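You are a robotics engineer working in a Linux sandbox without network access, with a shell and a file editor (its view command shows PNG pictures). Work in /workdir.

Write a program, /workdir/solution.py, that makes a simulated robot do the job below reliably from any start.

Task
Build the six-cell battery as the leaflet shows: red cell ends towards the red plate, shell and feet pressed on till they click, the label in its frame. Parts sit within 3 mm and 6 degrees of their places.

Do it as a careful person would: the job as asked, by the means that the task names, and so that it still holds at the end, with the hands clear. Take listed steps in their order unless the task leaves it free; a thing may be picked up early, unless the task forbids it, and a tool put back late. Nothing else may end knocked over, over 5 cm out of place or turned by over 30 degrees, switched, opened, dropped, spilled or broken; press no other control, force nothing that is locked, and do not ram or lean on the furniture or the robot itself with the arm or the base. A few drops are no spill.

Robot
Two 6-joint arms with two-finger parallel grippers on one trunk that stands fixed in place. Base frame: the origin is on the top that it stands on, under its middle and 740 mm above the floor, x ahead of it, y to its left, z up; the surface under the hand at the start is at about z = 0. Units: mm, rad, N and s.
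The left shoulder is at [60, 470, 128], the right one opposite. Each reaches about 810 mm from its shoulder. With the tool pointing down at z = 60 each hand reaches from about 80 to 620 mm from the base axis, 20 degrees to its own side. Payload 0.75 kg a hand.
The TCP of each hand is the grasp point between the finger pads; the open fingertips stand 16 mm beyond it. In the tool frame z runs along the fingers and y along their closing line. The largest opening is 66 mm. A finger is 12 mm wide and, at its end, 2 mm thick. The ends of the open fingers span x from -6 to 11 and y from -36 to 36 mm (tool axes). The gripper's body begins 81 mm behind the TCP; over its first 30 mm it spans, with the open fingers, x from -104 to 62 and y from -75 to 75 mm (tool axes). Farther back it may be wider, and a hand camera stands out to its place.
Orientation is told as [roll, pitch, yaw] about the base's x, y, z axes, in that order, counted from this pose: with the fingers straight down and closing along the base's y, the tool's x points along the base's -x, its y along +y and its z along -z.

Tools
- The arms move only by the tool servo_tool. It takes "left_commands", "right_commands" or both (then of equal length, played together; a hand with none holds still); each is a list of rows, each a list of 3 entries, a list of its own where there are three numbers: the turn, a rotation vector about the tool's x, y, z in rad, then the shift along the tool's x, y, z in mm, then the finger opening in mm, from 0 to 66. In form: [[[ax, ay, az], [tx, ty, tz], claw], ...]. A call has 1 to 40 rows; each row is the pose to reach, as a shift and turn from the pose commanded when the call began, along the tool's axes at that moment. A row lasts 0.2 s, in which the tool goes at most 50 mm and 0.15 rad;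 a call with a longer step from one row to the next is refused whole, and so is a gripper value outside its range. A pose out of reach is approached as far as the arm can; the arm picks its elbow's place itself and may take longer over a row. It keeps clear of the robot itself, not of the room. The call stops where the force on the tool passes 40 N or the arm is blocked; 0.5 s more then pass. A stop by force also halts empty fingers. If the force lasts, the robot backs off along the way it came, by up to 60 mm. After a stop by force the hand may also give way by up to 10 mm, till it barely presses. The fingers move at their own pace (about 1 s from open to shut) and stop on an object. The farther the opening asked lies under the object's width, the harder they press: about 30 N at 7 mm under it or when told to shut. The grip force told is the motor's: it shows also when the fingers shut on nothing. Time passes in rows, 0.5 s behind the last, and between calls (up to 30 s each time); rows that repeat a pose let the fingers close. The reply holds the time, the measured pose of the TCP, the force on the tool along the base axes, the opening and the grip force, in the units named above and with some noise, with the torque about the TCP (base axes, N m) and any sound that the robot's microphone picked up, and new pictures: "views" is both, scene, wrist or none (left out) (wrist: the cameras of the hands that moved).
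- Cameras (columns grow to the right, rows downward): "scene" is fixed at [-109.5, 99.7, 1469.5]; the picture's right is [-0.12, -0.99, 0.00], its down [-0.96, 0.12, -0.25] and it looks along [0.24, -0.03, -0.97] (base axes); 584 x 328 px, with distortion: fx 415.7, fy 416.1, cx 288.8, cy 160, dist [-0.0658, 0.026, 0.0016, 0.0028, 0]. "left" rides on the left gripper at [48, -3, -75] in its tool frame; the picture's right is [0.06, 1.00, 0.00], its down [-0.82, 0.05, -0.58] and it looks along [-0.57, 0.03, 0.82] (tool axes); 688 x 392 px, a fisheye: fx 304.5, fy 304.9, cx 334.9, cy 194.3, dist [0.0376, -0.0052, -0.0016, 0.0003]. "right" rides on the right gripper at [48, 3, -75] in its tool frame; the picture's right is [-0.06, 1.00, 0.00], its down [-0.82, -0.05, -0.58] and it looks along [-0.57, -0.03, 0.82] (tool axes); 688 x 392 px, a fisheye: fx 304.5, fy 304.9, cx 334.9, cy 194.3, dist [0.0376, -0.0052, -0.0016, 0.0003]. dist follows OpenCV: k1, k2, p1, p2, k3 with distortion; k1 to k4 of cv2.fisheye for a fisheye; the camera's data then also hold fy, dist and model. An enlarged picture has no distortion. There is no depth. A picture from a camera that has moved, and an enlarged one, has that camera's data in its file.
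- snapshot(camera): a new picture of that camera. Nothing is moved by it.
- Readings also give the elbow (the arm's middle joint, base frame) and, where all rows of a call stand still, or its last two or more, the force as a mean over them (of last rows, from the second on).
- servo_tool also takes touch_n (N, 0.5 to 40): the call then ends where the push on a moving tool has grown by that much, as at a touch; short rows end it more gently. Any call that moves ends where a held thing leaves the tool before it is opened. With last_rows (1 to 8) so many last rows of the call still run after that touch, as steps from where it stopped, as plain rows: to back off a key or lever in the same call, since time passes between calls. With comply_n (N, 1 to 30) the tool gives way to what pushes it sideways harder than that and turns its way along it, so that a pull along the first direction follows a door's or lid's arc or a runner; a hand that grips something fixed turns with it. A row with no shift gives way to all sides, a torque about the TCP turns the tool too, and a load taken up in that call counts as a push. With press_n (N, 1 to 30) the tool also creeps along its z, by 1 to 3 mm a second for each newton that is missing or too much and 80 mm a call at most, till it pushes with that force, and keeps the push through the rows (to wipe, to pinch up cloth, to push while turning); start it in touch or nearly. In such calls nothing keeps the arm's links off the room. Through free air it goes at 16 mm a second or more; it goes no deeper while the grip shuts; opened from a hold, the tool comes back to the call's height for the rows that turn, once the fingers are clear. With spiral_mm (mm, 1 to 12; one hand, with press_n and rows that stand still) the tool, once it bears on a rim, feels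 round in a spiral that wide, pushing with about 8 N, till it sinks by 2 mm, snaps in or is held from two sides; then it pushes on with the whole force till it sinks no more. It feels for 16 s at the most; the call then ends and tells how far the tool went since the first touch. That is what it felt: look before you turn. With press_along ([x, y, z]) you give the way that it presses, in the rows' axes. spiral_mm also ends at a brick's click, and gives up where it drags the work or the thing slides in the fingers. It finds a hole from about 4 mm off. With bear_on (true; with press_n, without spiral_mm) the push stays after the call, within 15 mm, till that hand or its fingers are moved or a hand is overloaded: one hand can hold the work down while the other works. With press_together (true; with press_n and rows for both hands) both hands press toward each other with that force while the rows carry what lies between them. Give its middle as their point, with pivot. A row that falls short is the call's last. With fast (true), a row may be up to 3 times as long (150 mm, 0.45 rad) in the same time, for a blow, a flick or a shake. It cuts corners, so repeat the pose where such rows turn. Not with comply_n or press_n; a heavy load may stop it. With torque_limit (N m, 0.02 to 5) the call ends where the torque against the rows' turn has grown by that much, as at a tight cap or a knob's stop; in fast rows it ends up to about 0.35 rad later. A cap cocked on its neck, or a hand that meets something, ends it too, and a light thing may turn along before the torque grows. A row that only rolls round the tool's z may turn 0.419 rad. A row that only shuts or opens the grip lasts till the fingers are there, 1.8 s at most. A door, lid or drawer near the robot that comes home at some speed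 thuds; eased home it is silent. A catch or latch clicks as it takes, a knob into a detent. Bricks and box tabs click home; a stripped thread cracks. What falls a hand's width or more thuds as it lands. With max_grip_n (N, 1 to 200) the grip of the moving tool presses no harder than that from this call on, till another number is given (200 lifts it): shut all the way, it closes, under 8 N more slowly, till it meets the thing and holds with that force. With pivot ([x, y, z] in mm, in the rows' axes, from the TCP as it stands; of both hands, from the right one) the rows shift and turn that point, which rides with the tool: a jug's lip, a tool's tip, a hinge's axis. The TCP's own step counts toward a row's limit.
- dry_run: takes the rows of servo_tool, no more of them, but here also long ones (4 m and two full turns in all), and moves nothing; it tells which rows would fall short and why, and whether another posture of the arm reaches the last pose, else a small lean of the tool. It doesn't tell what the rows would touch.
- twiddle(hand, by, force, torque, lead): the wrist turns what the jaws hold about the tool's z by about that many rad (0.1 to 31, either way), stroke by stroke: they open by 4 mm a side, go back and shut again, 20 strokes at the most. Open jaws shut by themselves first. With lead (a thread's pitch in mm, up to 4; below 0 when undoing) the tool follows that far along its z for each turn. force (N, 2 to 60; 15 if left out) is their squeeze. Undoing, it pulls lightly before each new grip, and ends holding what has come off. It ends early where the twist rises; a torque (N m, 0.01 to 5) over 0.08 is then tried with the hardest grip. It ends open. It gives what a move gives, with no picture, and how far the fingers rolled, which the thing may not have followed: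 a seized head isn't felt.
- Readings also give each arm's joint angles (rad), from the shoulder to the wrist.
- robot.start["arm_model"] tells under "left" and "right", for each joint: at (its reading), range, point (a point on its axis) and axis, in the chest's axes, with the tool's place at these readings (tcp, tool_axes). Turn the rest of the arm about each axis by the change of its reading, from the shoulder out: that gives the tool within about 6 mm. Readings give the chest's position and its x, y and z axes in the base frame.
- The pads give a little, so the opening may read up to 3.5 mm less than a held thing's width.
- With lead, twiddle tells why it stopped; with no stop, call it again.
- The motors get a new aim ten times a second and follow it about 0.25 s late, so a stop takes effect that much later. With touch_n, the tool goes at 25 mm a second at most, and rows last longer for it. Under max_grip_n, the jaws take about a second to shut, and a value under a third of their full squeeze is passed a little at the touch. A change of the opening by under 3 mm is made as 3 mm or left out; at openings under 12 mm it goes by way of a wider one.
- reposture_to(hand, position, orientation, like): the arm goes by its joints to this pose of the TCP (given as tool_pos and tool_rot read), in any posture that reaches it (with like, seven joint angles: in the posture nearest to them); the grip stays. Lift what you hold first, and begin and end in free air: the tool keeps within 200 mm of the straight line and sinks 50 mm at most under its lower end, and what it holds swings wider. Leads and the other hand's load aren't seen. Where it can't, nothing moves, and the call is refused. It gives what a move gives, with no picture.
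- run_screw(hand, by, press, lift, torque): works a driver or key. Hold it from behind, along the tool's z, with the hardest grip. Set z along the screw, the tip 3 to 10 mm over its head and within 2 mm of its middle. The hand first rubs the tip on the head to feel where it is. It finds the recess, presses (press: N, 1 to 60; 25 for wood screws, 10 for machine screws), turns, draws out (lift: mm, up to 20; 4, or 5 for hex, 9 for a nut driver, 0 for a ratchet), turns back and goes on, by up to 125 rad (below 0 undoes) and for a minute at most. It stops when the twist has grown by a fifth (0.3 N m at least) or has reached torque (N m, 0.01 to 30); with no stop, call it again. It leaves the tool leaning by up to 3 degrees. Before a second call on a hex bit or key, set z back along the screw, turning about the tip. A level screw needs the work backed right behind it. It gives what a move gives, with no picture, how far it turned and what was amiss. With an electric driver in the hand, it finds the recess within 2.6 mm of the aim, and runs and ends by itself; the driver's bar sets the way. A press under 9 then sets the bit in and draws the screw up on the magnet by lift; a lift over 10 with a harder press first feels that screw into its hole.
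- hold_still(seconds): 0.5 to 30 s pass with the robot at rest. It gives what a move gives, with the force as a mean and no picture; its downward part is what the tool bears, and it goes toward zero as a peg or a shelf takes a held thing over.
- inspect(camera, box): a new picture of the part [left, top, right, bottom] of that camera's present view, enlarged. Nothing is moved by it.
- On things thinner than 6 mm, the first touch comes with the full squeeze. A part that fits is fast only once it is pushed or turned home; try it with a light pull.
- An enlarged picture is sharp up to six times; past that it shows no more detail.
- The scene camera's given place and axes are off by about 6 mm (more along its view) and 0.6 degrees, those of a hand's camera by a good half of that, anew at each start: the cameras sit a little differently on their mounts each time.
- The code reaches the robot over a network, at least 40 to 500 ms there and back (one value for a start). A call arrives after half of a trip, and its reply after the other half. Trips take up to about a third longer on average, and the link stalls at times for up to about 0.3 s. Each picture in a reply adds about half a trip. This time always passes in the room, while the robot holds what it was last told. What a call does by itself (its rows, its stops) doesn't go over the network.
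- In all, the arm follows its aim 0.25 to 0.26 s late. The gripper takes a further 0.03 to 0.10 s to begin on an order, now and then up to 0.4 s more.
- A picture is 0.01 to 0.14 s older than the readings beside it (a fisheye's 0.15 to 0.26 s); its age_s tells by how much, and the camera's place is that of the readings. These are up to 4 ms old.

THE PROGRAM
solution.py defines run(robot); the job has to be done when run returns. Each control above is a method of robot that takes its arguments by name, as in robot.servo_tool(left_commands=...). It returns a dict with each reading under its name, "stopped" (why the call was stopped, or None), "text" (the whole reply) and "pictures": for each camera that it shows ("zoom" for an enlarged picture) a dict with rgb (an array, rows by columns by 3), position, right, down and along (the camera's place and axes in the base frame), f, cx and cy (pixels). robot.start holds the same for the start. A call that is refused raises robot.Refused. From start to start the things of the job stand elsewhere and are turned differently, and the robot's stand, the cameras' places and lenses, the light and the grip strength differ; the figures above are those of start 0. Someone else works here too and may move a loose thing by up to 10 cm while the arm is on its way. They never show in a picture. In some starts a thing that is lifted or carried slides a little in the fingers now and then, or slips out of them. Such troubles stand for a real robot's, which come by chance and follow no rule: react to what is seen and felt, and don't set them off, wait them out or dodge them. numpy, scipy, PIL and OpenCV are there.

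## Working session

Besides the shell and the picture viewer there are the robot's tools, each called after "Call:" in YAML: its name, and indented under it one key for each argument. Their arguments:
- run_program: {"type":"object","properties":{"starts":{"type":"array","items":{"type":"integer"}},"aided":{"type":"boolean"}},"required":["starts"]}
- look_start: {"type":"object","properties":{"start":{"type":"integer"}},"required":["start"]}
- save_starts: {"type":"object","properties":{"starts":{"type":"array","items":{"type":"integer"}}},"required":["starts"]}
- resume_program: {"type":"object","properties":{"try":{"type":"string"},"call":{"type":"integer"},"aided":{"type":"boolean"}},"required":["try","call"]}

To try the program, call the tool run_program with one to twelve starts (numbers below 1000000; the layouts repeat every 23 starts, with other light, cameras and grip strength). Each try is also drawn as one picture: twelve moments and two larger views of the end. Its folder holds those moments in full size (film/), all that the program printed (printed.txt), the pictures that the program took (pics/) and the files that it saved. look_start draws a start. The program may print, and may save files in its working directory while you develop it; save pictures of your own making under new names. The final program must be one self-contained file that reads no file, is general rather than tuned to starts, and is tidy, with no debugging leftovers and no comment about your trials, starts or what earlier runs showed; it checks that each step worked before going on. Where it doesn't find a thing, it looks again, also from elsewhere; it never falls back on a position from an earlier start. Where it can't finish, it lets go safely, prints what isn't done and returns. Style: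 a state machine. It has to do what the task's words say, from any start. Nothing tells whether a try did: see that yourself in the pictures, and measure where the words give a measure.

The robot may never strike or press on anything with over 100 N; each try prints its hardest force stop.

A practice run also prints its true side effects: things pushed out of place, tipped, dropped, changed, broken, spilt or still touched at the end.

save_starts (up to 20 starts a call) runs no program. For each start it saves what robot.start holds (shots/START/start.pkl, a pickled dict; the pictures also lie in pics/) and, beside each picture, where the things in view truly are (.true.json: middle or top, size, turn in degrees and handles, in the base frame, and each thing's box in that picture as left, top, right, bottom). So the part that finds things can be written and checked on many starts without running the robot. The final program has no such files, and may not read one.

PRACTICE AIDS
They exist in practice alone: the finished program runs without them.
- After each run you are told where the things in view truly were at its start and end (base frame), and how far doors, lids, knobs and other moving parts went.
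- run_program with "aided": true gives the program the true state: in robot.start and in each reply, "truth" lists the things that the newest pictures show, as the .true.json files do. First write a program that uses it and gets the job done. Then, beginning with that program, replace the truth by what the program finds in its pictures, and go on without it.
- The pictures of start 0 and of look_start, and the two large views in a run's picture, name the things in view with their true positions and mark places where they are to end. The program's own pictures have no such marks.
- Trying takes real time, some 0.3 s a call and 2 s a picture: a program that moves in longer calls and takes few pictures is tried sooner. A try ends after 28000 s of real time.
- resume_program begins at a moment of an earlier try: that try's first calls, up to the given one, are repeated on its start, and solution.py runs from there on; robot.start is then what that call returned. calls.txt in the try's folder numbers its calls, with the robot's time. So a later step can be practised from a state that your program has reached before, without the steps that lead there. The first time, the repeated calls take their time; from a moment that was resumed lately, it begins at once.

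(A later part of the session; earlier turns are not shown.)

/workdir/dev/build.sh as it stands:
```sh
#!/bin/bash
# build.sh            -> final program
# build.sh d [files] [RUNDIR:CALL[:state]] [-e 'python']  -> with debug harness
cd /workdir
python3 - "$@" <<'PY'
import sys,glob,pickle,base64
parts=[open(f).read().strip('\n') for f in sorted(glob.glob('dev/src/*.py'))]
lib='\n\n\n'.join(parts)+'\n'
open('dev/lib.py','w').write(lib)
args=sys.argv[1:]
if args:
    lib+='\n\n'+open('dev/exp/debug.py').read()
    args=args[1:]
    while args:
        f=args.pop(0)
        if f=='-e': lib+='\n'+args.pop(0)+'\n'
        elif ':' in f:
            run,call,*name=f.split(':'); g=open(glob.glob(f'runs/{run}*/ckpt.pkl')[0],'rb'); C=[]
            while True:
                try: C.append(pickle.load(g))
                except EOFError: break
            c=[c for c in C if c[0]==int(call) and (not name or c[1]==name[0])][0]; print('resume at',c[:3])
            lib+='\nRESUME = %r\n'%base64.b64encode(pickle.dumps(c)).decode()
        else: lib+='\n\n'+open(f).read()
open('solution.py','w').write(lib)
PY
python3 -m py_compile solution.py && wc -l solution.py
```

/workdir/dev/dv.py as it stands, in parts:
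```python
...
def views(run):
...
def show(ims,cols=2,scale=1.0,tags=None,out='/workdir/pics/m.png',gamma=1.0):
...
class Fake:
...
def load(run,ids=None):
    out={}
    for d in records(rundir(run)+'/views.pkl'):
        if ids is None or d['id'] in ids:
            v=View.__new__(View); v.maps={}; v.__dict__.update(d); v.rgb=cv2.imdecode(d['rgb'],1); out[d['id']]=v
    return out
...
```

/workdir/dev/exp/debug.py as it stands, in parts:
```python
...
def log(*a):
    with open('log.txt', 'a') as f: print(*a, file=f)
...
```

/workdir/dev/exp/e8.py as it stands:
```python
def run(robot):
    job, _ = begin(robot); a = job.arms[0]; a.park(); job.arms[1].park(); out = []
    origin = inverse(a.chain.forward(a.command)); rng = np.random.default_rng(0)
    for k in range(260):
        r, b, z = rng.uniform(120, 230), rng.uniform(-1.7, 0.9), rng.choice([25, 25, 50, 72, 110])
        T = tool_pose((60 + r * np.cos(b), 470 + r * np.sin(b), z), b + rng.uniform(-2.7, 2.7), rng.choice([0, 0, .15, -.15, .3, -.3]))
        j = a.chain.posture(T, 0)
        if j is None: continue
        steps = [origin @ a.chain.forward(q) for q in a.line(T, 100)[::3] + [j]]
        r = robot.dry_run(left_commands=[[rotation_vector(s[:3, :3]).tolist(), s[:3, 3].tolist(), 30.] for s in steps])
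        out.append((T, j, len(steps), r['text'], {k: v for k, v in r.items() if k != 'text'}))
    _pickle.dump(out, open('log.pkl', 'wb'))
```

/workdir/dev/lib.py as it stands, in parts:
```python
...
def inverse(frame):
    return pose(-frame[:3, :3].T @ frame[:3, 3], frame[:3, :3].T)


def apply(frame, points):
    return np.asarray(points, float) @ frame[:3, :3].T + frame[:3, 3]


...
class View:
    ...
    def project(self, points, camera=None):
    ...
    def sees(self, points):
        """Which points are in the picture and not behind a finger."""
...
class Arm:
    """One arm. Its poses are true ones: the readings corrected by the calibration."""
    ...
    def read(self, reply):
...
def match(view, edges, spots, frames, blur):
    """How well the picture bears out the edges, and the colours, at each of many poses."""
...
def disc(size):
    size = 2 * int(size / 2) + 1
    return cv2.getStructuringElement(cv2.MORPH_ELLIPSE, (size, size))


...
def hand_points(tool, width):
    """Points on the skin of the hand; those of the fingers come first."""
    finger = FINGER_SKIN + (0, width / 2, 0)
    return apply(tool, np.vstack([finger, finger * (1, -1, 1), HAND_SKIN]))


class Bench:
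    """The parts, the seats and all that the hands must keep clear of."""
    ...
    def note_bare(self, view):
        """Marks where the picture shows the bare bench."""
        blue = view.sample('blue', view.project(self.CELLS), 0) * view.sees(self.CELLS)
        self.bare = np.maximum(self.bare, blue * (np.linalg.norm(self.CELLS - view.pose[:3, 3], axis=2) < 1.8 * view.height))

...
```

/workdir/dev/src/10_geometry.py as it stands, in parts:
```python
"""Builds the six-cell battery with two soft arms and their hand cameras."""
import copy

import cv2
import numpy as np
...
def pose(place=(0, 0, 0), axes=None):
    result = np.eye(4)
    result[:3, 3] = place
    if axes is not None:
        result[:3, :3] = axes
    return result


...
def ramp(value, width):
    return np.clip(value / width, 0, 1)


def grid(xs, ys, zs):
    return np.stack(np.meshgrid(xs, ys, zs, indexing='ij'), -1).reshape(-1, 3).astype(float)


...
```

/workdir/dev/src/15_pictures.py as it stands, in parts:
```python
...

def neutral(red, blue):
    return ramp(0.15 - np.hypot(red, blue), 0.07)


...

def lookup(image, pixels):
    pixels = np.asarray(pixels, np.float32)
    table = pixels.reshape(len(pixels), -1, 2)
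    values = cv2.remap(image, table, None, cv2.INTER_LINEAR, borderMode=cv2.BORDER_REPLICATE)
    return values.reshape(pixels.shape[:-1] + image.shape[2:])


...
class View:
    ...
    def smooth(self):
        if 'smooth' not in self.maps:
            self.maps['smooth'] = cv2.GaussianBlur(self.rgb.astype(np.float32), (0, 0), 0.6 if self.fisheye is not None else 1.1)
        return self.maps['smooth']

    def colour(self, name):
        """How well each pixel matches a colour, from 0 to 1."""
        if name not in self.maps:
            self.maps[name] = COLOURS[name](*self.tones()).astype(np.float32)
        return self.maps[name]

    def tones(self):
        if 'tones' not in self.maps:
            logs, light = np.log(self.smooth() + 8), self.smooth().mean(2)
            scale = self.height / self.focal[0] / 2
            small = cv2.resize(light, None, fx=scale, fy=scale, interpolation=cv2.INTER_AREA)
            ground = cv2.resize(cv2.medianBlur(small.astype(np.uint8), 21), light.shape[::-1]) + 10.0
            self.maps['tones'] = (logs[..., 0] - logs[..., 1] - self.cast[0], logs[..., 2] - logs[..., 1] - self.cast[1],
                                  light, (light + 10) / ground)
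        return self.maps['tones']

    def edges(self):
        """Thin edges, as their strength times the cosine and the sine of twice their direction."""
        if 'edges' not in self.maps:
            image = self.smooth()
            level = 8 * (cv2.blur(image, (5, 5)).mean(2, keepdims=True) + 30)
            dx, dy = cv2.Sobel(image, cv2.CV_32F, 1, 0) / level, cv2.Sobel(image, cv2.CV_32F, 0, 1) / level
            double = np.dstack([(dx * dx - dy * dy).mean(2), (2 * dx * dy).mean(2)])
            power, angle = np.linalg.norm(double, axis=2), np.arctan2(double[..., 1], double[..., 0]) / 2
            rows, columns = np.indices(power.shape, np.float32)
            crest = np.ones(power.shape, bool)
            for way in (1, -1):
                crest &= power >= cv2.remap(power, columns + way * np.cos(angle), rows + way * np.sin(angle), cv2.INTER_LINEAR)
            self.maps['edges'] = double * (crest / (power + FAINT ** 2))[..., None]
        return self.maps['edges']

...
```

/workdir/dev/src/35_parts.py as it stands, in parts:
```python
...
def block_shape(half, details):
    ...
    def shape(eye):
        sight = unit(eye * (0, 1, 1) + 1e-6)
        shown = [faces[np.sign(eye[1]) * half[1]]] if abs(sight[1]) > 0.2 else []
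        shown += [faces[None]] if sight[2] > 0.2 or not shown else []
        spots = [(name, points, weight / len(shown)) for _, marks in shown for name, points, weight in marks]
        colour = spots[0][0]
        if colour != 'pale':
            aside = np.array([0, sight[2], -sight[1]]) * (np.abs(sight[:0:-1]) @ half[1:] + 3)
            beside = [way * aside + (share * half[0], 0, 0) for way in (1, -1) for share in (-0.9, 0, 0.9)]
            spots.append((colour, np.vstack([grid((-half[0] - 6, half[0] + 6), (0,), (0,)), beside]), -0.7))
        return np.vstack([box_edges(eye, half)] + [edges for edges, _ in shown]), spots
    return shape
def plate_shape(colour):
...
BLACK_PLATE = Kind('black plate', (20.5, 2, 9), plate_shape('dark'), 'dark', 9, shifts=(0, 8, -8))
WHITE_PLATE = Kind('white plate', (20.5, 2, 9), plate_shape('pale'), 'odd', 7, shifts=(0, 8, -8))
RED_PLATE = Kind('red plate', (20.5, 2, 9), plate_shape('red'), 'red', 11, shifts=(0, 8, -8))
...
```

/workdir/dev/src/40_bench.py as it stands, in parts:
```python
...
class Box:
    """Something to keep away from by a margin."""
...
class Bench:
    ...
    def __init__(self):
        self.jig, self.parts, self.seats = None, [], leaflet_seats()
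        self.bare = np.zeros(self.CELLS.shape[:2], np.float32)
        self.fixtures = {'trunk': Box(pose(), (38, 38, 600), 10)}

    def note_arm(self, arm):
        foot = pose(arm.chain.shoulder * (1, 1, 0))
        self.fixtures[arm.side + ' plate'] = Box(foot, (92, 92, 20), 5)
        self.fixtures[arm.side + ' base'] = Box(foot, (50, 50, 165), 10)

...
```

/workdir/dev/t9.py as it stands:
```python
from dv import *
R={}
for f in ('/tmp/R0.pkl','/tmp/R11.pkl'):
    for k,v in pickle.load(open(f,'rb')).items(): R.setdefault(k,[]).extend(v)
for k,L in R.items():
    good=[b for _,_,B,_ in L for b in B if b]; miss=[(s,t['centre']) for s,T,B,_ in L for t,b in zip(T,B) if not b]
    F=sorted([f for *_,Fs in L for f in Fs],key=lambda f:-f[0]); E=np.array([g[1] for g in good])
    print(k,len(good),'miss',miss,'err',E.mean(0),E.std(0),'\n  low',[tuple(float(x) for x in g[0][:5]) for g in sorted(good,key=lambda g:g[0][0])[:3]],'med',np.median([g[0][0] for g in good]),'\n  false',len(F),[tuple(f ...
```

```bash
cd /workdir/dev && cat > t22.py <<'EOF'
from dv import *
import re
L=pickle.load(open('../runs/021_start11/log.pkl','rb')); print(len(L),L[0][3:],) 
F=Fake(11); a=Arm(F,'left'); R=[]
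for T,j,n,text,d in L:
    bad='body' in text or 'itself' in text
    P=hand_points(T,30)-a.chain.shoulder*(1,1,0); d=np.hypot(P[:,0],P[:,1]); k=d.argmin()
    R.append((d[k],bad,P[k,2],apply(inverse(T),P[k]+a.chain.shoulder*(1,1,0)),j[2],text))
print({re.sub(r'[-\d.]+','#',r[5])[:150] for r in R})
for r in sorted(R,key=lambda r:r[0]):
    if (r[1] and r[0]>55) or (not r[1] and r[0]<88): print('%.0f %s z%.0f'%r[:3],r[3],'%.2f'%r[4],re.findall(r'short by [\d.]+',r[5])[-1:])
EOF
python3 t22.py | cut -c1-700 | head -70
```

```text
251 ('left hand would fall short: row 9, 10, 11 (row 9: joint 6 at its end (1 is at the shoulder); short by 5.0 mm and 0.89 rad; another posture of the arm reaches the last pose)', {'stopped': None, 'left hand would fall short': 'row 9, 10, 11 (row 9: joint 6 at its end (1 is at the shoulder); short by 5.0 mm and 0.89 rad; another posture of the arm reaches the last pose)', 'truth': [{'name': 'round cell', 'centre': [200.0, 518.0, 14.0], 'size': [65.0, 18.0, 18.0], 'yaw': -74.0, 'tilt': 9, 'foot_top_z': [0.0, 28.0]}, {'name': 'round cell', 'centre': [459.0, 421.0, 9.0], 'size': [65.0, 18.0, 18.0], 'yaw': -135.0, 'tilt': 168, 'foot_top_z': [-2.0, 20.0]}, {'name': 'round cell', 'centre': [252.
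{"left hand would fall short: row #, # (row #: the arm would meet the robot's body; short by # mm and # rad; no clear posture reaches the last pose from", "left hand would fall short: row # (row #: the arm would meet the robot's body; short by # mm and # rad; another posture of the arm reaches the last po", 'left hand would fall short: row #, #, #, # (row #: joint # at its end (# is at the shoulder); short by # mm and # rad; another posture of the arm reac', "left hand would fall short: row # (row #: the arm would meet the robot's body; short by # mm and # rad; no clear posture reaches the last pose from he", 'left hand would fall short: row #, #, # (row #: joint # at its end (# is at the sh
40 False z185 [-120.   25.  -94.] 2.61 []
40 False z204 [-120.  -25.  -94.] 2.56 []
40 False z185 [ 28.  78. -75.] 2.60 []
44 False z185 [-120.   25.  -94.] 2.62 []
46 False z210 [  28.  -78. -105.] 2.61 []
52 False z190 [-40. -78. -75.] 2.56 ['short by 5.0']
55 True z117 [  28.  -78. -105.] 2.85 ['short by 5.0']
56 False z235 [-120.   25.  -94.] 2.48 []
56 False z185 [-40.  78. -75.] 2.58 []
56 True z170 [ -40.   78. -105.] 2.69 ['short by 13.0']
57 True z108 [-40.  78. -75.] 2.73 ['short by 9.0']
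59 True z277 [  35.  -35. -235.] 2.79 ['short by 19.0']
59 True z150 [  28.   78. -105.] 2.73 ['short by 12.0']
61 True z130 [  -6.   78. -105.] 2.77 ['short by 32.0']
61 True z125 [ 28. -78. -75.] 2.71 ['short by 39.0']
61 False z160 [ -40.   78. -105.] 2.71 []
62 True z100 [-120.   25.  -94.] 2.78 ['short by 29.0']
63 True z103 [ 28. -78. -75.] 2.75 ['short by 24.0']
63 True z155 [-40. -78. -75.] 2.60 ['short by 21.0']
64 True z145 [ -6. -78. -75.] 2.66 ['short by 17.0']
64 True z97 [ 62. -22. -72.] 2.80 ['short by 42.0']
65 True z149 [  -6.   78. -105.] 2.73 ['short by 14.0']
65 True z97 [ 62. -22. -72.] 2.80 ['short by 50.0']
67 True z152 [ 62. -22. -72.] 2.64 ['short by 20.0']
68 True z100 [-40.  78. -75.] 2.73 ['short by 28.0']
68 True z100 [ 28.  78. -75.] 2.75 ['short by 43.0']
68 False z202 [  28.   78. -105.] 2.61 []
69 False z198 [ -40.   78. -105.] 2.58 []
69 False z190 [ 62. -22. -72.] 2.56 []
69 True z299 [  35.  -35. -235.] 2.71 ['short by 17.0']
69 True z97 [ 62. -22. -72.] 2.80 ['short by 47.0']
69 True z125 [  28.  -78. -105.] 2.75 ['short by 23.0']
69 False z264 [  35.   35. -235.] 2.77 []
70 False z221 [-120.  -25.  -94.] 2.46 []
70 True z98 [ -6. -78. -75.] 2.74 ['short by 6.0']
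71 True z123 [ -40.   78. -105.] 2.74 ['short by 30.0']
71 True z125 [-40. -78. -75.] 2.68 ['short by 11.0']
72 False z264 [  35.  -35. -235.] 2.79 []
72 False z190 [ 28.  78. -75.] 2.51 []
73 False z182 [ 62. -22. -72.] 2.57 []
73 False z185 [ -6. -78. -75.] 2.54 []
74 False z185 [-40.  78. -75.] 2.53 []
75 True z142 [  28.  -78. -105.] 2.76 ['short by 3.0']
76 True z108 [-40.  78. -75.] 2.69 ['short by 21.0']
76 False z286 [  35.  -35. -235.] 2.72 []
76 False z185 [-40.  78. -75.] 2.53 []
76 False z190 [ 28.  78. -75.] 2.53 []
77 True z134 [  28.  -78. -105.] 2.72 ['short by 25.0']
78 False z172 [  28.  -78. -105.] 2.67 []
78 True z110 [-40.  78. -75.] 2.69 ['short by 12.0']
79 False z185 [-40. -78. -75.] 2.50 []
79 True z152 [  -6.  -78. -105.] 2.68 ['short by 10.0']
79 True z105 [ 62.  22. -72.] 2.72 ['short by 11.0']
79 True z117 [  28.  -78. -105.] 2.79 ['short by 16.0']
79 True z130 [-40. -78. -75.] 2.62 ['short by 18.0']
80 True z125 [  28.  -78. -105.] 2.74 ['short by 25.0']
80 True z137 [ 62.  22. -72.] 2.66 ['short by 6.0']
81 True z100 [ 28.  78. -75.] 2.70 ['short by 16.0']
81 False z286 [  35.  -35. -235.] 2.71 []
81 True z100 [ -6. -78. -75.] 2.71 ['short by 20.0']
82 True z112 [ 62.  22. -72.] 2.70 ['short by 78.0']
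82 True z184 [ -40.  -78. -105.] 2.60 ['short by 7.0']
82 False z221 [-120.  -25.  -94.] 2.40 ['short by 1.0']
83 False z210 [  28.  -78. -105.] 2.52 []
84 False z119 [-120.  -25.  -94.] 2.62 ['short by 5.0']
85 True z155 [-40. -78. -75.] 2.55 ['short by 5.0']
85 False z185 [-40.  78. -75.] 2.50 []
86 True z130 [-40. -78. -75.] 2.61 ['short by 9.0']
```

```bash
cd /workdir/dev && cat > t22.py <<'EOF'
from dv import *
import re
L=pickle.load(open('../runs/021_start11/log.pkl','rb'))
F=Fake(11); a=Arm(F,'left'); R=[]
for T,j,n,text,d in L:
    if 'joint' in text and 'body' not in text: continue
    bad='body' in text
    P=hand_points(T,30)-a.chain.shoulder*(1,1,0); 
    R.append((P,bad,j[2],T))
print(len(R),sum(r[1] for r in R), [t[3] for t in L if 'short' not in t[3]][:1])
for top in (130,150,165,180):
  for shape in ('cyl','sph'):
    def dist(P):
        if shape=='cyl': return np.hypot(np.maximum(np.hypot(P[:,0],P[:,1])-50,0),np.maximum(P[:,2]-top,0)).min()+50
        return np.hypot(np.hypot(P[:,0],P[:,1]),np.maximum(P[:,2]-top,0)).min()
    D=np.array([(dist(r[0]),r[1]) for r in R]); print(top,shape,'bad max',np.sort(D[D[:,1]>0,0])[-6:],'good min',np.sort(D[D[:,1]==0,0])[:6])
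EOF
python3 t22.py | cut -c1-300; python3 - <<'EOF'
import pickle,numpy as np
L=pickle.load(open('/workdir/dev/layouts.pkl','rb'))
R=[(round(np.hypot(t['centre'][0]-60,abs(t['centre'][1])-470)),n,t['name'][:12]) for n in L for t in L[n]]
print(sorted(R)[:22])
EOF
```

```text
237 70 ['every row is in reach']
130 cyl bad max [ 93.08  96.46  96.94  97.06 100.93 102.83] good min [68.36 83.55 84.26 85.17 88.   89.5 ]
130 sph bad max [ 90.99  93.08  96.94  97.06 100.93 102.83] good min [67.89 68.   68.29 69.68 70.5  78.43]
150 cyl bad max [ 90.66  93.08  96.94  97.06 100.93 102.83] good min [65.56 75.26 79.31 81.55 82.09 84.81]
150 sph bad max [ 90.66  93.08  96.94  97.06 100.93 102.83] good min [52.99 53.15 56.3  57.06 62.39 65.96]
165 cyl bad max [ 90.66  93.08  96.94  97.06 100.93 102.83] good min [61.5  64.97 67.99 70.01 70.01 70.85]
165 sph bad max [ 90.66  93.08  96.94  97.06 100.93 102.83] good min [44.53 44.72 48.42 50.81 55.71 59.38]
180 cyl bad max [ 90.66  93.08  96.94  97.06 100.93 102.83] good min [50.   55.   55.01 55.01 57.74 61.5 ]
180 sph bad max [ 90.66  93.08  96.94  97.06 100.93 102.83] good min [40.09 40.31 44.38 46.46 48.55 56.13]
[(126, 9, 'yellow conne'), (135, 6, 'rubber foot'), (136, 3, 'round cell'), (146, 9, 'round cell'), (147, 15, 'round cell'), (147, 15, 'rubber foot'), (148, 11, 'round cell'), (150, 18, 'round cell'), (151, 8, 'round cell'), (151, 10, 'round cell'), (162, 20, 'round cell'), (165, 22, 'rubber foot'), (175, 17, 'round cell'), (176, 1, 'yellow conne'), (179, 13, 'round cell'), (182, 11, 'round cell'), (187, 18, 'yellow conne'), (192, 9, 'round cell'), (195, 7, 'yellow conne'), (197, 7, 'round cell'), (199, 12, 'round cell'), (199, 13, 'round cell')]
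```

```bash
cd /workdir && python3 - <<'EOF'
import pickle,numpy as np
L=pickle.load(open('/workdir/dev/layouts.pkl','rb'))
R=[]
for n in L:
  for t in L[n]:
    x,y=t['centre'][:2]; d=np.array([x-60,y-np.sign(y)*470]); r=np.hypot(*d)
    if r<185: R.append((round(r),n,t['name'][:12],(x,y),'angle to radial',round(abs((t['yaw']-np.degrees(np.arctan2(d[1],d[0]))+90)%180-90))))
for r in sorted(R): print(r)
print('near trunk',sorted((round(np.hypot(*t['centre'][:2])),n,t['name'][:9]) for n in L for t in L[n])[:10])
print('far',sorted(((round(np.hypot(t['centre'][0]-60,abs(t['centre'][1])-470)),n,t['name'][:9],t['centre'][:2]) for n in L for t in L[n]),reverse=True)[:22])
print('extent',[f(t['centre'][k] for n in L for t in L[n]) for k in (0,1,2) for f in (min,max)])
print('counts',[len(L[n]) for n in L])
print('high',[(n,t['name'][:9],t['centre'][2],t['tilt']) for n in L for t in L[n] if 'label' not in t['name'] and t['centre'][2]>17])
EOF
```

```text
(126, 9, 'yellow conne', (124.0, -362.0), 'angle to radial', 71)
(135, 6, 'rubber foot', (120.0, -349.0), 'angle to radial', 56)
(136, 3, 'round cell', (67.0, 334.0), 'angle to radial', 49)
(146, 9, 'round cell', (109.0, 332.0), 'angle to radial', 42)
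(147, 15, 'round cell', (146.0, 351.0), 'angle to radial', 25)
(147, 15, 'rubber foot', (65.0, -323.0), 'angle to radial', 57)
(148, 11, 'round cell', (200.0, 518.0), 'angle to radial', 87)
(150, 18, 'round cell', (184.0, 386.0), 'angle to radial', 83)
(151, 8, 'round cell', (115.0, 329.0), 'angle to radial', 55)
(151, 10, 'round cell', (101.0, 325.0), 'angle to radial', 44)
(162, 20, 'round cell', (221.0, 448.0), 'angle to radial', 37)
(165, 22, 'rubber foot', (128.0, -320.0), 'angle to radial', 49)
(175, 17, 'round cell', (226.0, 416.0), 'angle to radial', 19)
(176, 1, 'yellow conne', (235.0, -453.0), 'angle to radial', 35)
(179, 13, 'round cell', (223.0, 544.0), 'angle to radial', 1)
(182, 11, 'round cell', (100.0, 292.0), 'angle to radial', 35)
near trunk [(101, 10, 'round cel'), (101, 18, 'round cel'), (105, 21, 'round cel'), (115, 4, 'round cel'), (116, 22, 'round cel'), (117, 14, 'round cel'), (118, 1, 'round cel'), (123, 6, 'round cel'), (127, 8, 'round cel'), (129, 7, 'round cel')]
far [(645, 8, 'rubber fo', [592.0, -105.0]), (603, 17, 'yellow co', [541.0, -106.0]), (589, 2, 'rating la', [435.0, -16.0]), (587, 22, 'round cel', [415.0, -3.0]), (583, 4, 'rating la', [413.0, 6.0]), (581, 14, 'round cel', [466.0, 55.0]), (579, 16, 'rating la', [467.0, 58.0]), (578, 12, 'round cel', [498.0, 93.0]), (577, 21, 'green pro', [575.0, -209.0]), (577, 20, 'green pro', [515.0, -115.0]), (577, 11, 'rubber fo', [475.0, -69.0]), (576, 13, 'rating la', [477.0, 73.0]), (573, 12, 'rating la', [410.0, -16.0]), (572, 19, 'round cel', [405.0, 14.0]), (571, 12, 'yellow co', [541.0, -162.0]), (567, 0, 'round cel', [407.0, 22.0]), (563, 3, 'round cel', [433.0, 48.0]), (559, 10, 'rating la', [363.0, 0.0]), (558, 7, 'rating la', [374.0, 9.0]), (552, 9, 'round cel', [374.0, -16.0]), (551,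 20, 'rating la', [433.0, 64.0]), (551, 15, 'rating la', [370.0, -15.0])]
extent [-16.0, 592.0, -591.0, 586.0, 3.0, 133.0]
counts [16, 16, 16, 16, 16, 16, 16, 16, 16, 16, 16, 16, 16, 16, 16, 16, 16, 16, 16, 16, 16, 16, 16]
high [(12, 'leaflet', 133.0, 0)]
```

```bash
cd /workdir && sed -i 's/r, b, z = rng.uniform(120, 230), rng.uniform(-1.7, 0.9)/r, b, z = rng.uniform(85, 190), rng.uniform(-0.6, 1.9)/; s/T = tool_pose((60 + r \* np.cos(b), 470 + r \* np.sin(b), z), b + rng.uniform(-2.7, 2.7)/T = tool_pose((r * np.cos(b), r * np.sin(b), z), rng.uniform(-3.1, 3.1)/; s/range(260)/range(240)/' dev/exp/e8.py && dev/build.sh d dev/exp/e8.py
```

```text
1853 solution.py
```

Call:
run_program:
  starts: [11]
  aided: true

```text
start 11: the program ran to its end; ended at 34 s after 217 calls; force stops 0; side effects: none; picture: runs/022_start11/film.png
truly, at the start (base frame, mm): round cell middle [200.0, 518.0, 14.0], turned -74.0 degrees; round cell middle [459.0, 421.0, 9.0], turned -135.0 degrees; round cell middle [252.0, 568.0, 9.0], turned 54.0 degrees; round cell middle [104.0, 114.0, 9.0], turned -110.0 degrees; round cell middle [379.0, 136.0, 9.0], turned 92.0 degrees; round cell middle [100.0, 292.0, 9.0], turned 68.0 degrees; black contact plate middle [377.0, 365.0, 15.0], turned -90.0 degrees; white contact plate middle [377.0, 465.0, 15.0], turned -90.0 degrees; white contact plate middle [377.0, 315.0, 15.0], turned -90.0 degrees; red contact plate middle [377.0, 415.0, 15.0], turned -90.0 degrees; green protection board middle [167.0, 98.0, 9.0], turned -99.0 degrees; yellow connector middle [280.0, -202.0, 15.0], turned -156.0 degrees; rating label middle [474.0, 110.0, 75.0], turned -92.0 degrees; upper shell middle [362.0, -157.0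, 16.0], turned -108.0 degrees; rubber foot middle [475.0, -69.0, 4.0], turned 150.0 degrees; rubber foot middle [134.0, -132.0, 4.0], turned 143.0 degrees
truly, at the end (base frame, mm): round cell middle [200.0, 518.0, 14.0], turned -74.0 degrees; round cell middle [459.0, 421.0, 9.0], turned -135.0 degrees; round cell middle [252.0, 568.0, 9.0], turned 54.0 degrees; round cell middle [104.0, 114.0, 9.0], turned -110.0 degrees; round cell middle [379.0, 136.0, 9.0], turned 92.0 degrees; round cell middle [100.0, 292.0, 9.0], turned 68.0 degrees; black contact plate middle [377.0, 365.0, 15.0], turned -90.0 degrees; white contact plate middle [377.0, 465.0, 15.0], turned -90.0 degrees; white contact plate middle [377.0, 315.0, 15.0], turned -90.0 degrees; red contact plate middle [377.0, 415.0, 15.0], turned -90.0 degrees; green protection board middle [167.0, 98.0, 9.0], turned -99.0 degrees; yellow connector middle [280.0, -202.0, 15.0], turned -156.0 degrees; rating label middle [474.0, 110.0, 75.0], turned -92.0 degrees; upper shell middle [362.0, -157.0, 16.0], turned -108.0 degrees; rubber foot middle [475.0, -69.0, 4.0], turned 150.0 degrees; rubber foot middle [134.0, -132.0, 4.0], turned 143.0 degrees
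```

```bash
cd /workdir/dev && cat > t22.py <<'EOF'
from dv import *
import re
L=pickle.load(open('../runs/022_start11/log.pkl','rb'))
R=[]
for T,j,n,text,d in L:
    if 'joint' in text and 'body' not in text: continue
    m=re.match(r'left hand would fall short: row ([\d, ]+)',text); rows=[int(x) for x in m.group(1).split(',')] if m else []
    P=hand_points(T,30); d=np.hypot(P[:,0],P[:,1]); R.append((d.min(),n in rows,P[d.argmin(),2],np.abs(P[:,:2]).max(1).min()))
R=np.array(R); print(len(R),R[:,1].sum()); B=R[R[:,1]>0]; G=R[R[:,1]==0]
print('bad',B[np.argsort(-B[:,0])][:10][:,[0,2,3]].T); print('good',G[np.argsort(G[:,0])][:10][:,[0,2,3]].T)
EOF
python3 t22.py
```

```text
168 9.0
bad [[ 27.44  19.8   19.64  19.07  16.54  15.84   7.65   6.68   4.8 ]
 [104.92 123.54 108.47 105.14 100.   129.72 170.79 148.54 127.08]
 [ 19.81  19.57  14.69  18.98  16.54  13.32   6.62   5.12   4.54]]
good [[  1.     3.74   5.37   9.64  11.09  12.35  12.88  15.06  16.55  17.03]
 [151.5  164.04 252.72 175.26 185.   252.72 141.88 119.97 252.13 160.88]
 [  0.87   3.03   5.35   7.05  10.28  11.81  11.14  14.16  13.54  17.02]]
```

```bash
cd /workdir/dev && cat > t23.py <<'EOF'
from dv import *
V=[v for v in load('020',range(20,32)).values() if v.tag=='survey']
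ims=[]
for v in V:
    if v.sees(np.array([[0,0,0.]]))[0]:
        im=v.rgb.copy()
        for r,z in ((45,0),(25,20),(25,80),(25,140)):
            for p in v.project(np.array([(r*np.cos(a),r*np.sin(a),z) for a in np.arange(24)*np.pi/12])): cv2.circle(im,(int(p[0]),int(p[1])),1,(0,255,0),-1)
        ims.append(im)
show(ims[:2],2,.9)
EOF
python3 t23.py
```

```text
(no output)
```

View /workdir/pics/m.png

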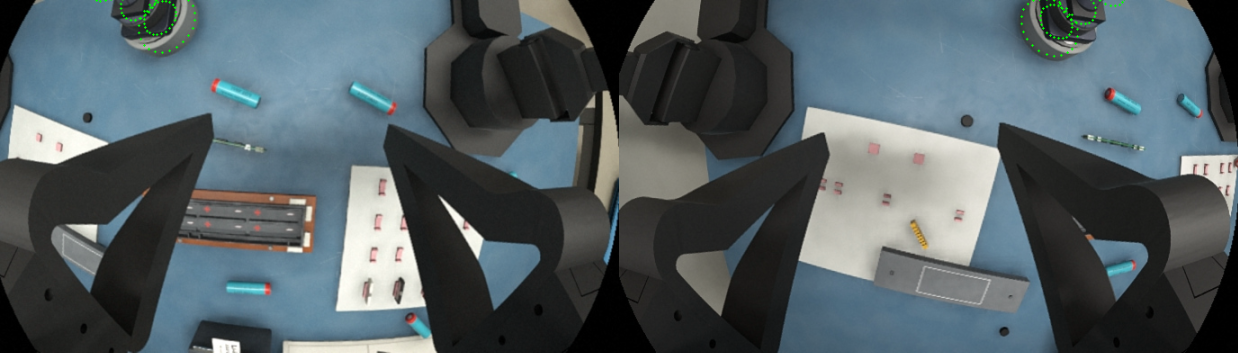

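```bash
cd /workdir && python3 - <<'EOF'
p='dev/src/15_pictures.py'; s=open(p).read()
a=s.index('def neutral('); b=s.index('def lookup(')
s=s[:a]+'''# A pixel's tones: the logarithms of red over green and of blue over green, the brightness, the brightness over
# that of the surroundings, and how much less blue than these it is.
Tones = namedtuple('Tones', 'r b light ratio warmth')


def neutral(t, within=0.15):
    return ramp(within - np.hypot(t.r, t.b), 0.08)


COLOURS = {
    'teal': lambda t: ramp(-t.r - 1.6 * np.maximum(t.b + 0.03, 0) - 0.08, 0.12) * ramp(t.b + 0.15, 0.08),
    'green': lambda t: ramp(-t.r - 0.06, 0.1) * ramp(-t.b - 0.05, 0.1),
    'red': lambda t: ramp(t.r - 0.4, 0.15) * ramp(t.b + 0.4 * t.r + 0.02, 0.1),
    'yellow': lambda t: ramp(-t.b - 1.5 * np.abs(t.r - 0.02) - 0.13, 0.15),
    'blue': lambda t: ramp(-t.r - 0.08, 0.06) * ramp(t.b + 0.35 * t.r + 0.01, 0.04),
    'dark': lambda t: neutral(t, 0.24) * np.maximum(ramp(75 - t.light, 30), ramp(0.72 - t.ratio, 0.2)),
    'grey': lambda t: neutral(t, 0.155) * ramp(t.light - 55, 25) * ramp(190 - t.light, 25),
    'white': lambda t: neutral(t, 0.155) * ramp(t.light - 130, 30),
    'cream': lambda t: (ramp(t.warmth - 0.012, 0.02) * ramp(-t.b - 0.03, 0.03) * ramp(t.b + 0.25, 0.05)
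                        * ramp(0.11 - np.abs(t.r - 0.03), 0.04) * ramp(t.light - 45, 25)),
}


'''+s[b:]
s=s.replace("COLOURS[name](*self.tones())","COLOURS[name](self.tones())")
a=s.index('    def tones(self):'); b=s.index('    def edges(self):')
s=s[:a]+'''    def surroundings(self, image):
        """The median of a map of 0 to 255 over some 40 mm round each pixel."""
        scale = min(self.height / self.focal[0] / 2, 1.0)
        small = cv2.resize(image, None, fx=scale, fy=scale, interpolation=cv2.INTER_AREA)
        return cv2.resize(cv2.medianBlur(np.clip(small + 0.5, 0, 255).astype(np.uint8), 21).astype(np.float32), image.shape[::-1])

    def tones(self):
        if 'tones' not in self.maps:
            logs, light = np.log(self.smooth() + 8), self.smooth().mean(2)
            red, blue = logs[..., 0] - logs[..., 1] - self.cast[0], logs[..., 2] - logs[..., 1] - self.cast[1]
            self.maps['tones'] = Tones(red, blue, light, (light + 10) / (self.surroundings(light) + 10),
                                       (self.surroundings(128 + 400 * blue) - 128) / 400 - blue)
        return self.maps['tones']

'''+s[b:]
open(p,'w').write(s)
p='dev/src/10_geometry.py'; s=open(p).read()
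s=s.replace("import copy\n","import copy\nfrom collections import namedtuple\n")
open(p,'w').write(s)
p='dev/src/35_parts.py'; s=open(p).read()
s=s.replace('''        colour = spots[0][0]
        if colour != 'pale':
            aside = np.array([0, sight[2], -sight[1]]) * (np.abs(sight[:0:-1]) @ half[1:] + 3)
            beside = [way * aside + (share * half[0], 0, 0) for way in (1, -1) for share in (-0.9, 0, 0.9)]
            spots.append((colour, np.vstack([grid((-half[0] - 6, half[0] + 6), (0,), (0,)), beside]), -0.7))
''','''        aside = np.array([0, sight[2], -sight[1]]) * (np.abs(sight[:0:-1]) @ half[1:] + 3)
        beside = [way * aside + (share * half[0], 0, 0) for way in (1, -1) for share in (-0.9, 0, 0.9)]
        spots.append((spots[0][0], np.vstack([grid((-half[0] - 6, half[0] + 6), (0,), (0,)), beside]), -0.7))
''')
s=s.replace("plate_shape('pale'), 'odd', 7","plate_shape('cream'), 'cream', 9")
open(p,'w').write(s)
p='dev/src/40_bench.py'; s=open(p).read()
s=s.replace("self.fixtures = {'trunk': Box(pose(), (38, 38, 600), 10)}","self.fixtures = {'trunk': Box(pose(), (0, 0, 600), 42), 'flange': Box(pose(), (48, 48, 16), 3)}")
s=s.replace("self.fixtures[arm.side + ' base'] = Box(foot, (50, 50, 165), 10)","self.fixtures[arm.side + ' base'] = Box(foot, (0, 0, 135), 100)")
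open(p,'w').write(s)
EOF
dev/build.sh; cd dev; export OMP_NUM_THREADS=1; (python3 t8.py all 0 1 6 7 8 10 & python3 t8.py all 11 12 13 17 20 21; wait); echo; python3 t9.py | cut -c1-330
```

```text
1733 solution.py
11 17; 12 22; 13 19; 17 27; 20 17; 21 23; 0 21; 1 20; 6 19; 7 22; 8 27; 10 22; 
cell 72 miss [] err [-2.27 -0.85  0.02] [4.52 2.9  1.99] 
  low [(0.86, 0.42, 0.93, 13.0, 3.0), (0.88, 0.49, 0.83, 8.0, 4.0), (0.89, 0.51, 0.87, 11.0, 0.0)] med 1.07 
  false 65 [(0.78, 0.52, 0.55, 0.0, 6.0, 407, 5), (0.54, 0.57, 0.09, 7.0, 8.0, 99, 208), (0.52, 0.47, 0.16, 11.0, 0.0, 167, 112)]
black 12 miss [] err [-1.46 -0.94 -4.38] [4.19 4.41 1.2 ] 
  low [(0.84, 0.43, 0.83, 13.0, 1.0), (0.86, 0.42, 0.87, 0.0, 0.0), (0.86, 0.42, 0.91, 12.0, 2.0)] med 0.915 
  false 199 [(0.66, 0.32, 0.7, 20.0, 2.0, 377, 349), (0.65, 0.65, 0.04, 6.0, 5.0, 392, -600), (0.64, 0.3, 0.7, 1.0, 7.0, 378, 112)]
white 18 miss [(6, [382.0, 301.0, 15.0]), (7, [377.0, 365.0, 15.0]), (7, [377.0, 215.0, 15.0]), (10, [377.0, 365.0, 15.0]), (11, [377.0, 315.0, 15.0]), (12, [377.0, 365.0, 15.0])] err [ 0.06  1.59 -7.79] [5.11 6.46 2.69] 
  low [(0.37, 0.23, 0.32, 13.0, 7.0), (0.38, 0.38, 0.19, 0.0, 4.0), (0.42, 0.33, 0.3, 8.0, 3.0)] med 0.685 
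  false 611 [(0.67, 0.42, 0.51, 0.0, 0.0, 338, 166), (0.66, 0.47, 0.42, 1.0, 1.0, 379, 162), (0.66, 0.29, 0.79, 17.0, 2.0, 415, 644)]
red 12 miss [] err [-1.21  0.01 -4.5 ] [4.94 3.29 1.7 ] 
  low [(0.77, 0.38, 0.79, 0.0, 3.0), (0.8, 0.44, 0.74, 7.0, 2.0), (0.8, 0.45, 0.72, 12.0, 2.0)] med 0.87 
  false 31 [(0.76, 0.41, 0.71, 0.0, 0.0, 356, 211), (0.44, 0.29, 0.46, 21.0, 9.0, 124, 145), (0.43, 0.27, 0.42, 0.0, 0.0, 389, 28)]
protection 12 miss [] err [-2.79 -0.33 -1.5 ] [4.06 2.8  2.68] 
  low [(0.53, 0.26, 0.55, 1.0, 5.0), (0.64, 0.44, 0.42, 11.0, 9.0), (0.68, 0.46, 0.47, 0.0, 9.0)] med 0.775 
  false 9 [(0.65, 0.28, 0.83, 17.0, 2.0, 490, -177), (0.58, 0.22, 0.74, 8.0, 3.0, 169, -119), (0.46, 0.24, 0.44, 20.0, 6.0, 532, -111)]
connector 12 miss [] err [-2.69 -0.03  1.14] [4.75 1.69 2.28] 
  low [(0.75, 0.33, 0.88, 13.0, 4.0), (0.77, 0.39, 0.78, 21.0, 4.0), (0.8, 0.34, 0.98, 6.0, 9.0)] med 0.9 
  false 34 [(0.8, 0.58, 0.48, 8.0, 0.0, 338, 647), (0.7, 0.36, 0.74, 1.0, 1.0, 379, 567), (0.7, 0.51, 0.49, 1.0, 3.0, 303, 560)]
foot 24 miss [] err [-2.78 -0.68  0.23] [4.17 2.19 3.45] 
  low [(1.08, 0.64, 0.91, 8.0, 7.0), (1.17, 0.68, 0.99, 0.0, 5.0), (1.17, 0.69, 0.99, 20.0, 8.0)] med 1.22 
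  false 386 [(0.86, 0.44, 0.86, 6.0, 7.0, 401, 210), (0.83, 0.52, 0.62, 10.0, 0.0, 358, 264), (0.83, 0.44, 0.8, 12.0, 7.0, 380, 269)]
upper 12 miss [] err [-2.48 -1.38 -6.24] [3.91 3.75 1.71] 
  low [(0.99, 0.68, 0.82, 8.0, 7.0), (1.07, 0.7, 0.78, 6.0, 7.0), (1.09, 0.67, 0.86, 17.0, 6.0)] med 1.15 
  false 127 [(1.03, 0.57, 0.99, 0.0, 7.0, 439, -387), (0.73, 0.33, 0.8, 7.0, 8.0, 511, -261), (0.67, 0.33, 0.72, 21.0, 8.0, 407, -215)]
label 12 miss [] err [-2.21 -0.51  0.69] [4.35 3.34 0.63] 
  low [(1.03, 0.69, 0.72, 7.0, 2.0), (1.08, 0.77, 0.63, 10.0, 2.0), (1.13, 0.73, 0.81, 1.0, 9.0)] med 1.25 
  false 225 [(0.91, 0.68, 0.47, 10.0, 9.0, -59, -537), (0.83, 0.69, 0.29, 8.0, 9.0, -69, -531), (0.82, 0.76, 0.15, 6.0, 9.0, -66, -529)]
```

```bash
cd /workdir/dev && cat > t19.py <<'EOF'
from dv import *
ALL=pickle.load(open('layouts.pkl','rb')); ims=[]
for s in (0,1,6,7,8,10,11,12,13,17,20,21):
    V=[v for v in views(f'013_start{s}') if v.tag=='survey']; B=Bench(); B.jig=V[0].jig
    for v in V: B.note_bare(v)
    m=cv2.morphologyEx((B.bare>.5).astype(np.uint8),cv2.MORPH_OPEN,disc(3)); n,l,st,_=cv2.connectedComponentsWithStats(m); k=1+st[1:,4].argmax()
    P=B.CELLS[l==k]; C=np.array([t['centre'] for t in ALL[s] if t['name']!='leaflet'])
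    print(s,round(B.jig[1,3]),P.min(0)[:2],P.max(0)[:2],'parts',C.min(0)[:2],C.max(0)[:2]); ims.append(((l==k)*155+m*100).astype(np.uint8)[::-1,::-1])
show(ims,4,1)
EOF
python3 t19.py
```

```text
0 -105 [ -70. -700.] [705. 545.] parts [  72. -449.] [463. 324.]
1 -101 [ -75. -700.] [715. 550.] parts [  13. -573.] [550. 398.]
6 -101 [ -75. -700.] [700. 550.] parts [ -16. -472.] [474. 369.]
7 -2 [ -70. -650.] [695. 645.] parts [  58. -298.] [498. 461.]
8 -50 [ -70. -695.] [685. 595.] parts [  91. -468.] [592. 383.]
10 2 [ -75. -650.] [700. 655.] parts [  65. -455.] [479. 483.]
11 100 [ -80. -550.] [700. 695.] parts [ 100. -202.] [475. 568.]
12 0 [ -70. -645.] [690. 650.] parts [ 101. -493.] [541. 487.]
13 100 [ -70. -550.] [695. 695.] parts [  29. -286.] [477. 544.]
17 0 [ -75. -650.] [690. 645.] parts [  84. -358.] [541. 416.]
20 101 [ -75. -550.] [700. 695.] parts [  91. -261.] [515. 586.]
21 -103 [ -70. -700.] [700. 545.] parts [  50. -449.] [575. 369.]
```

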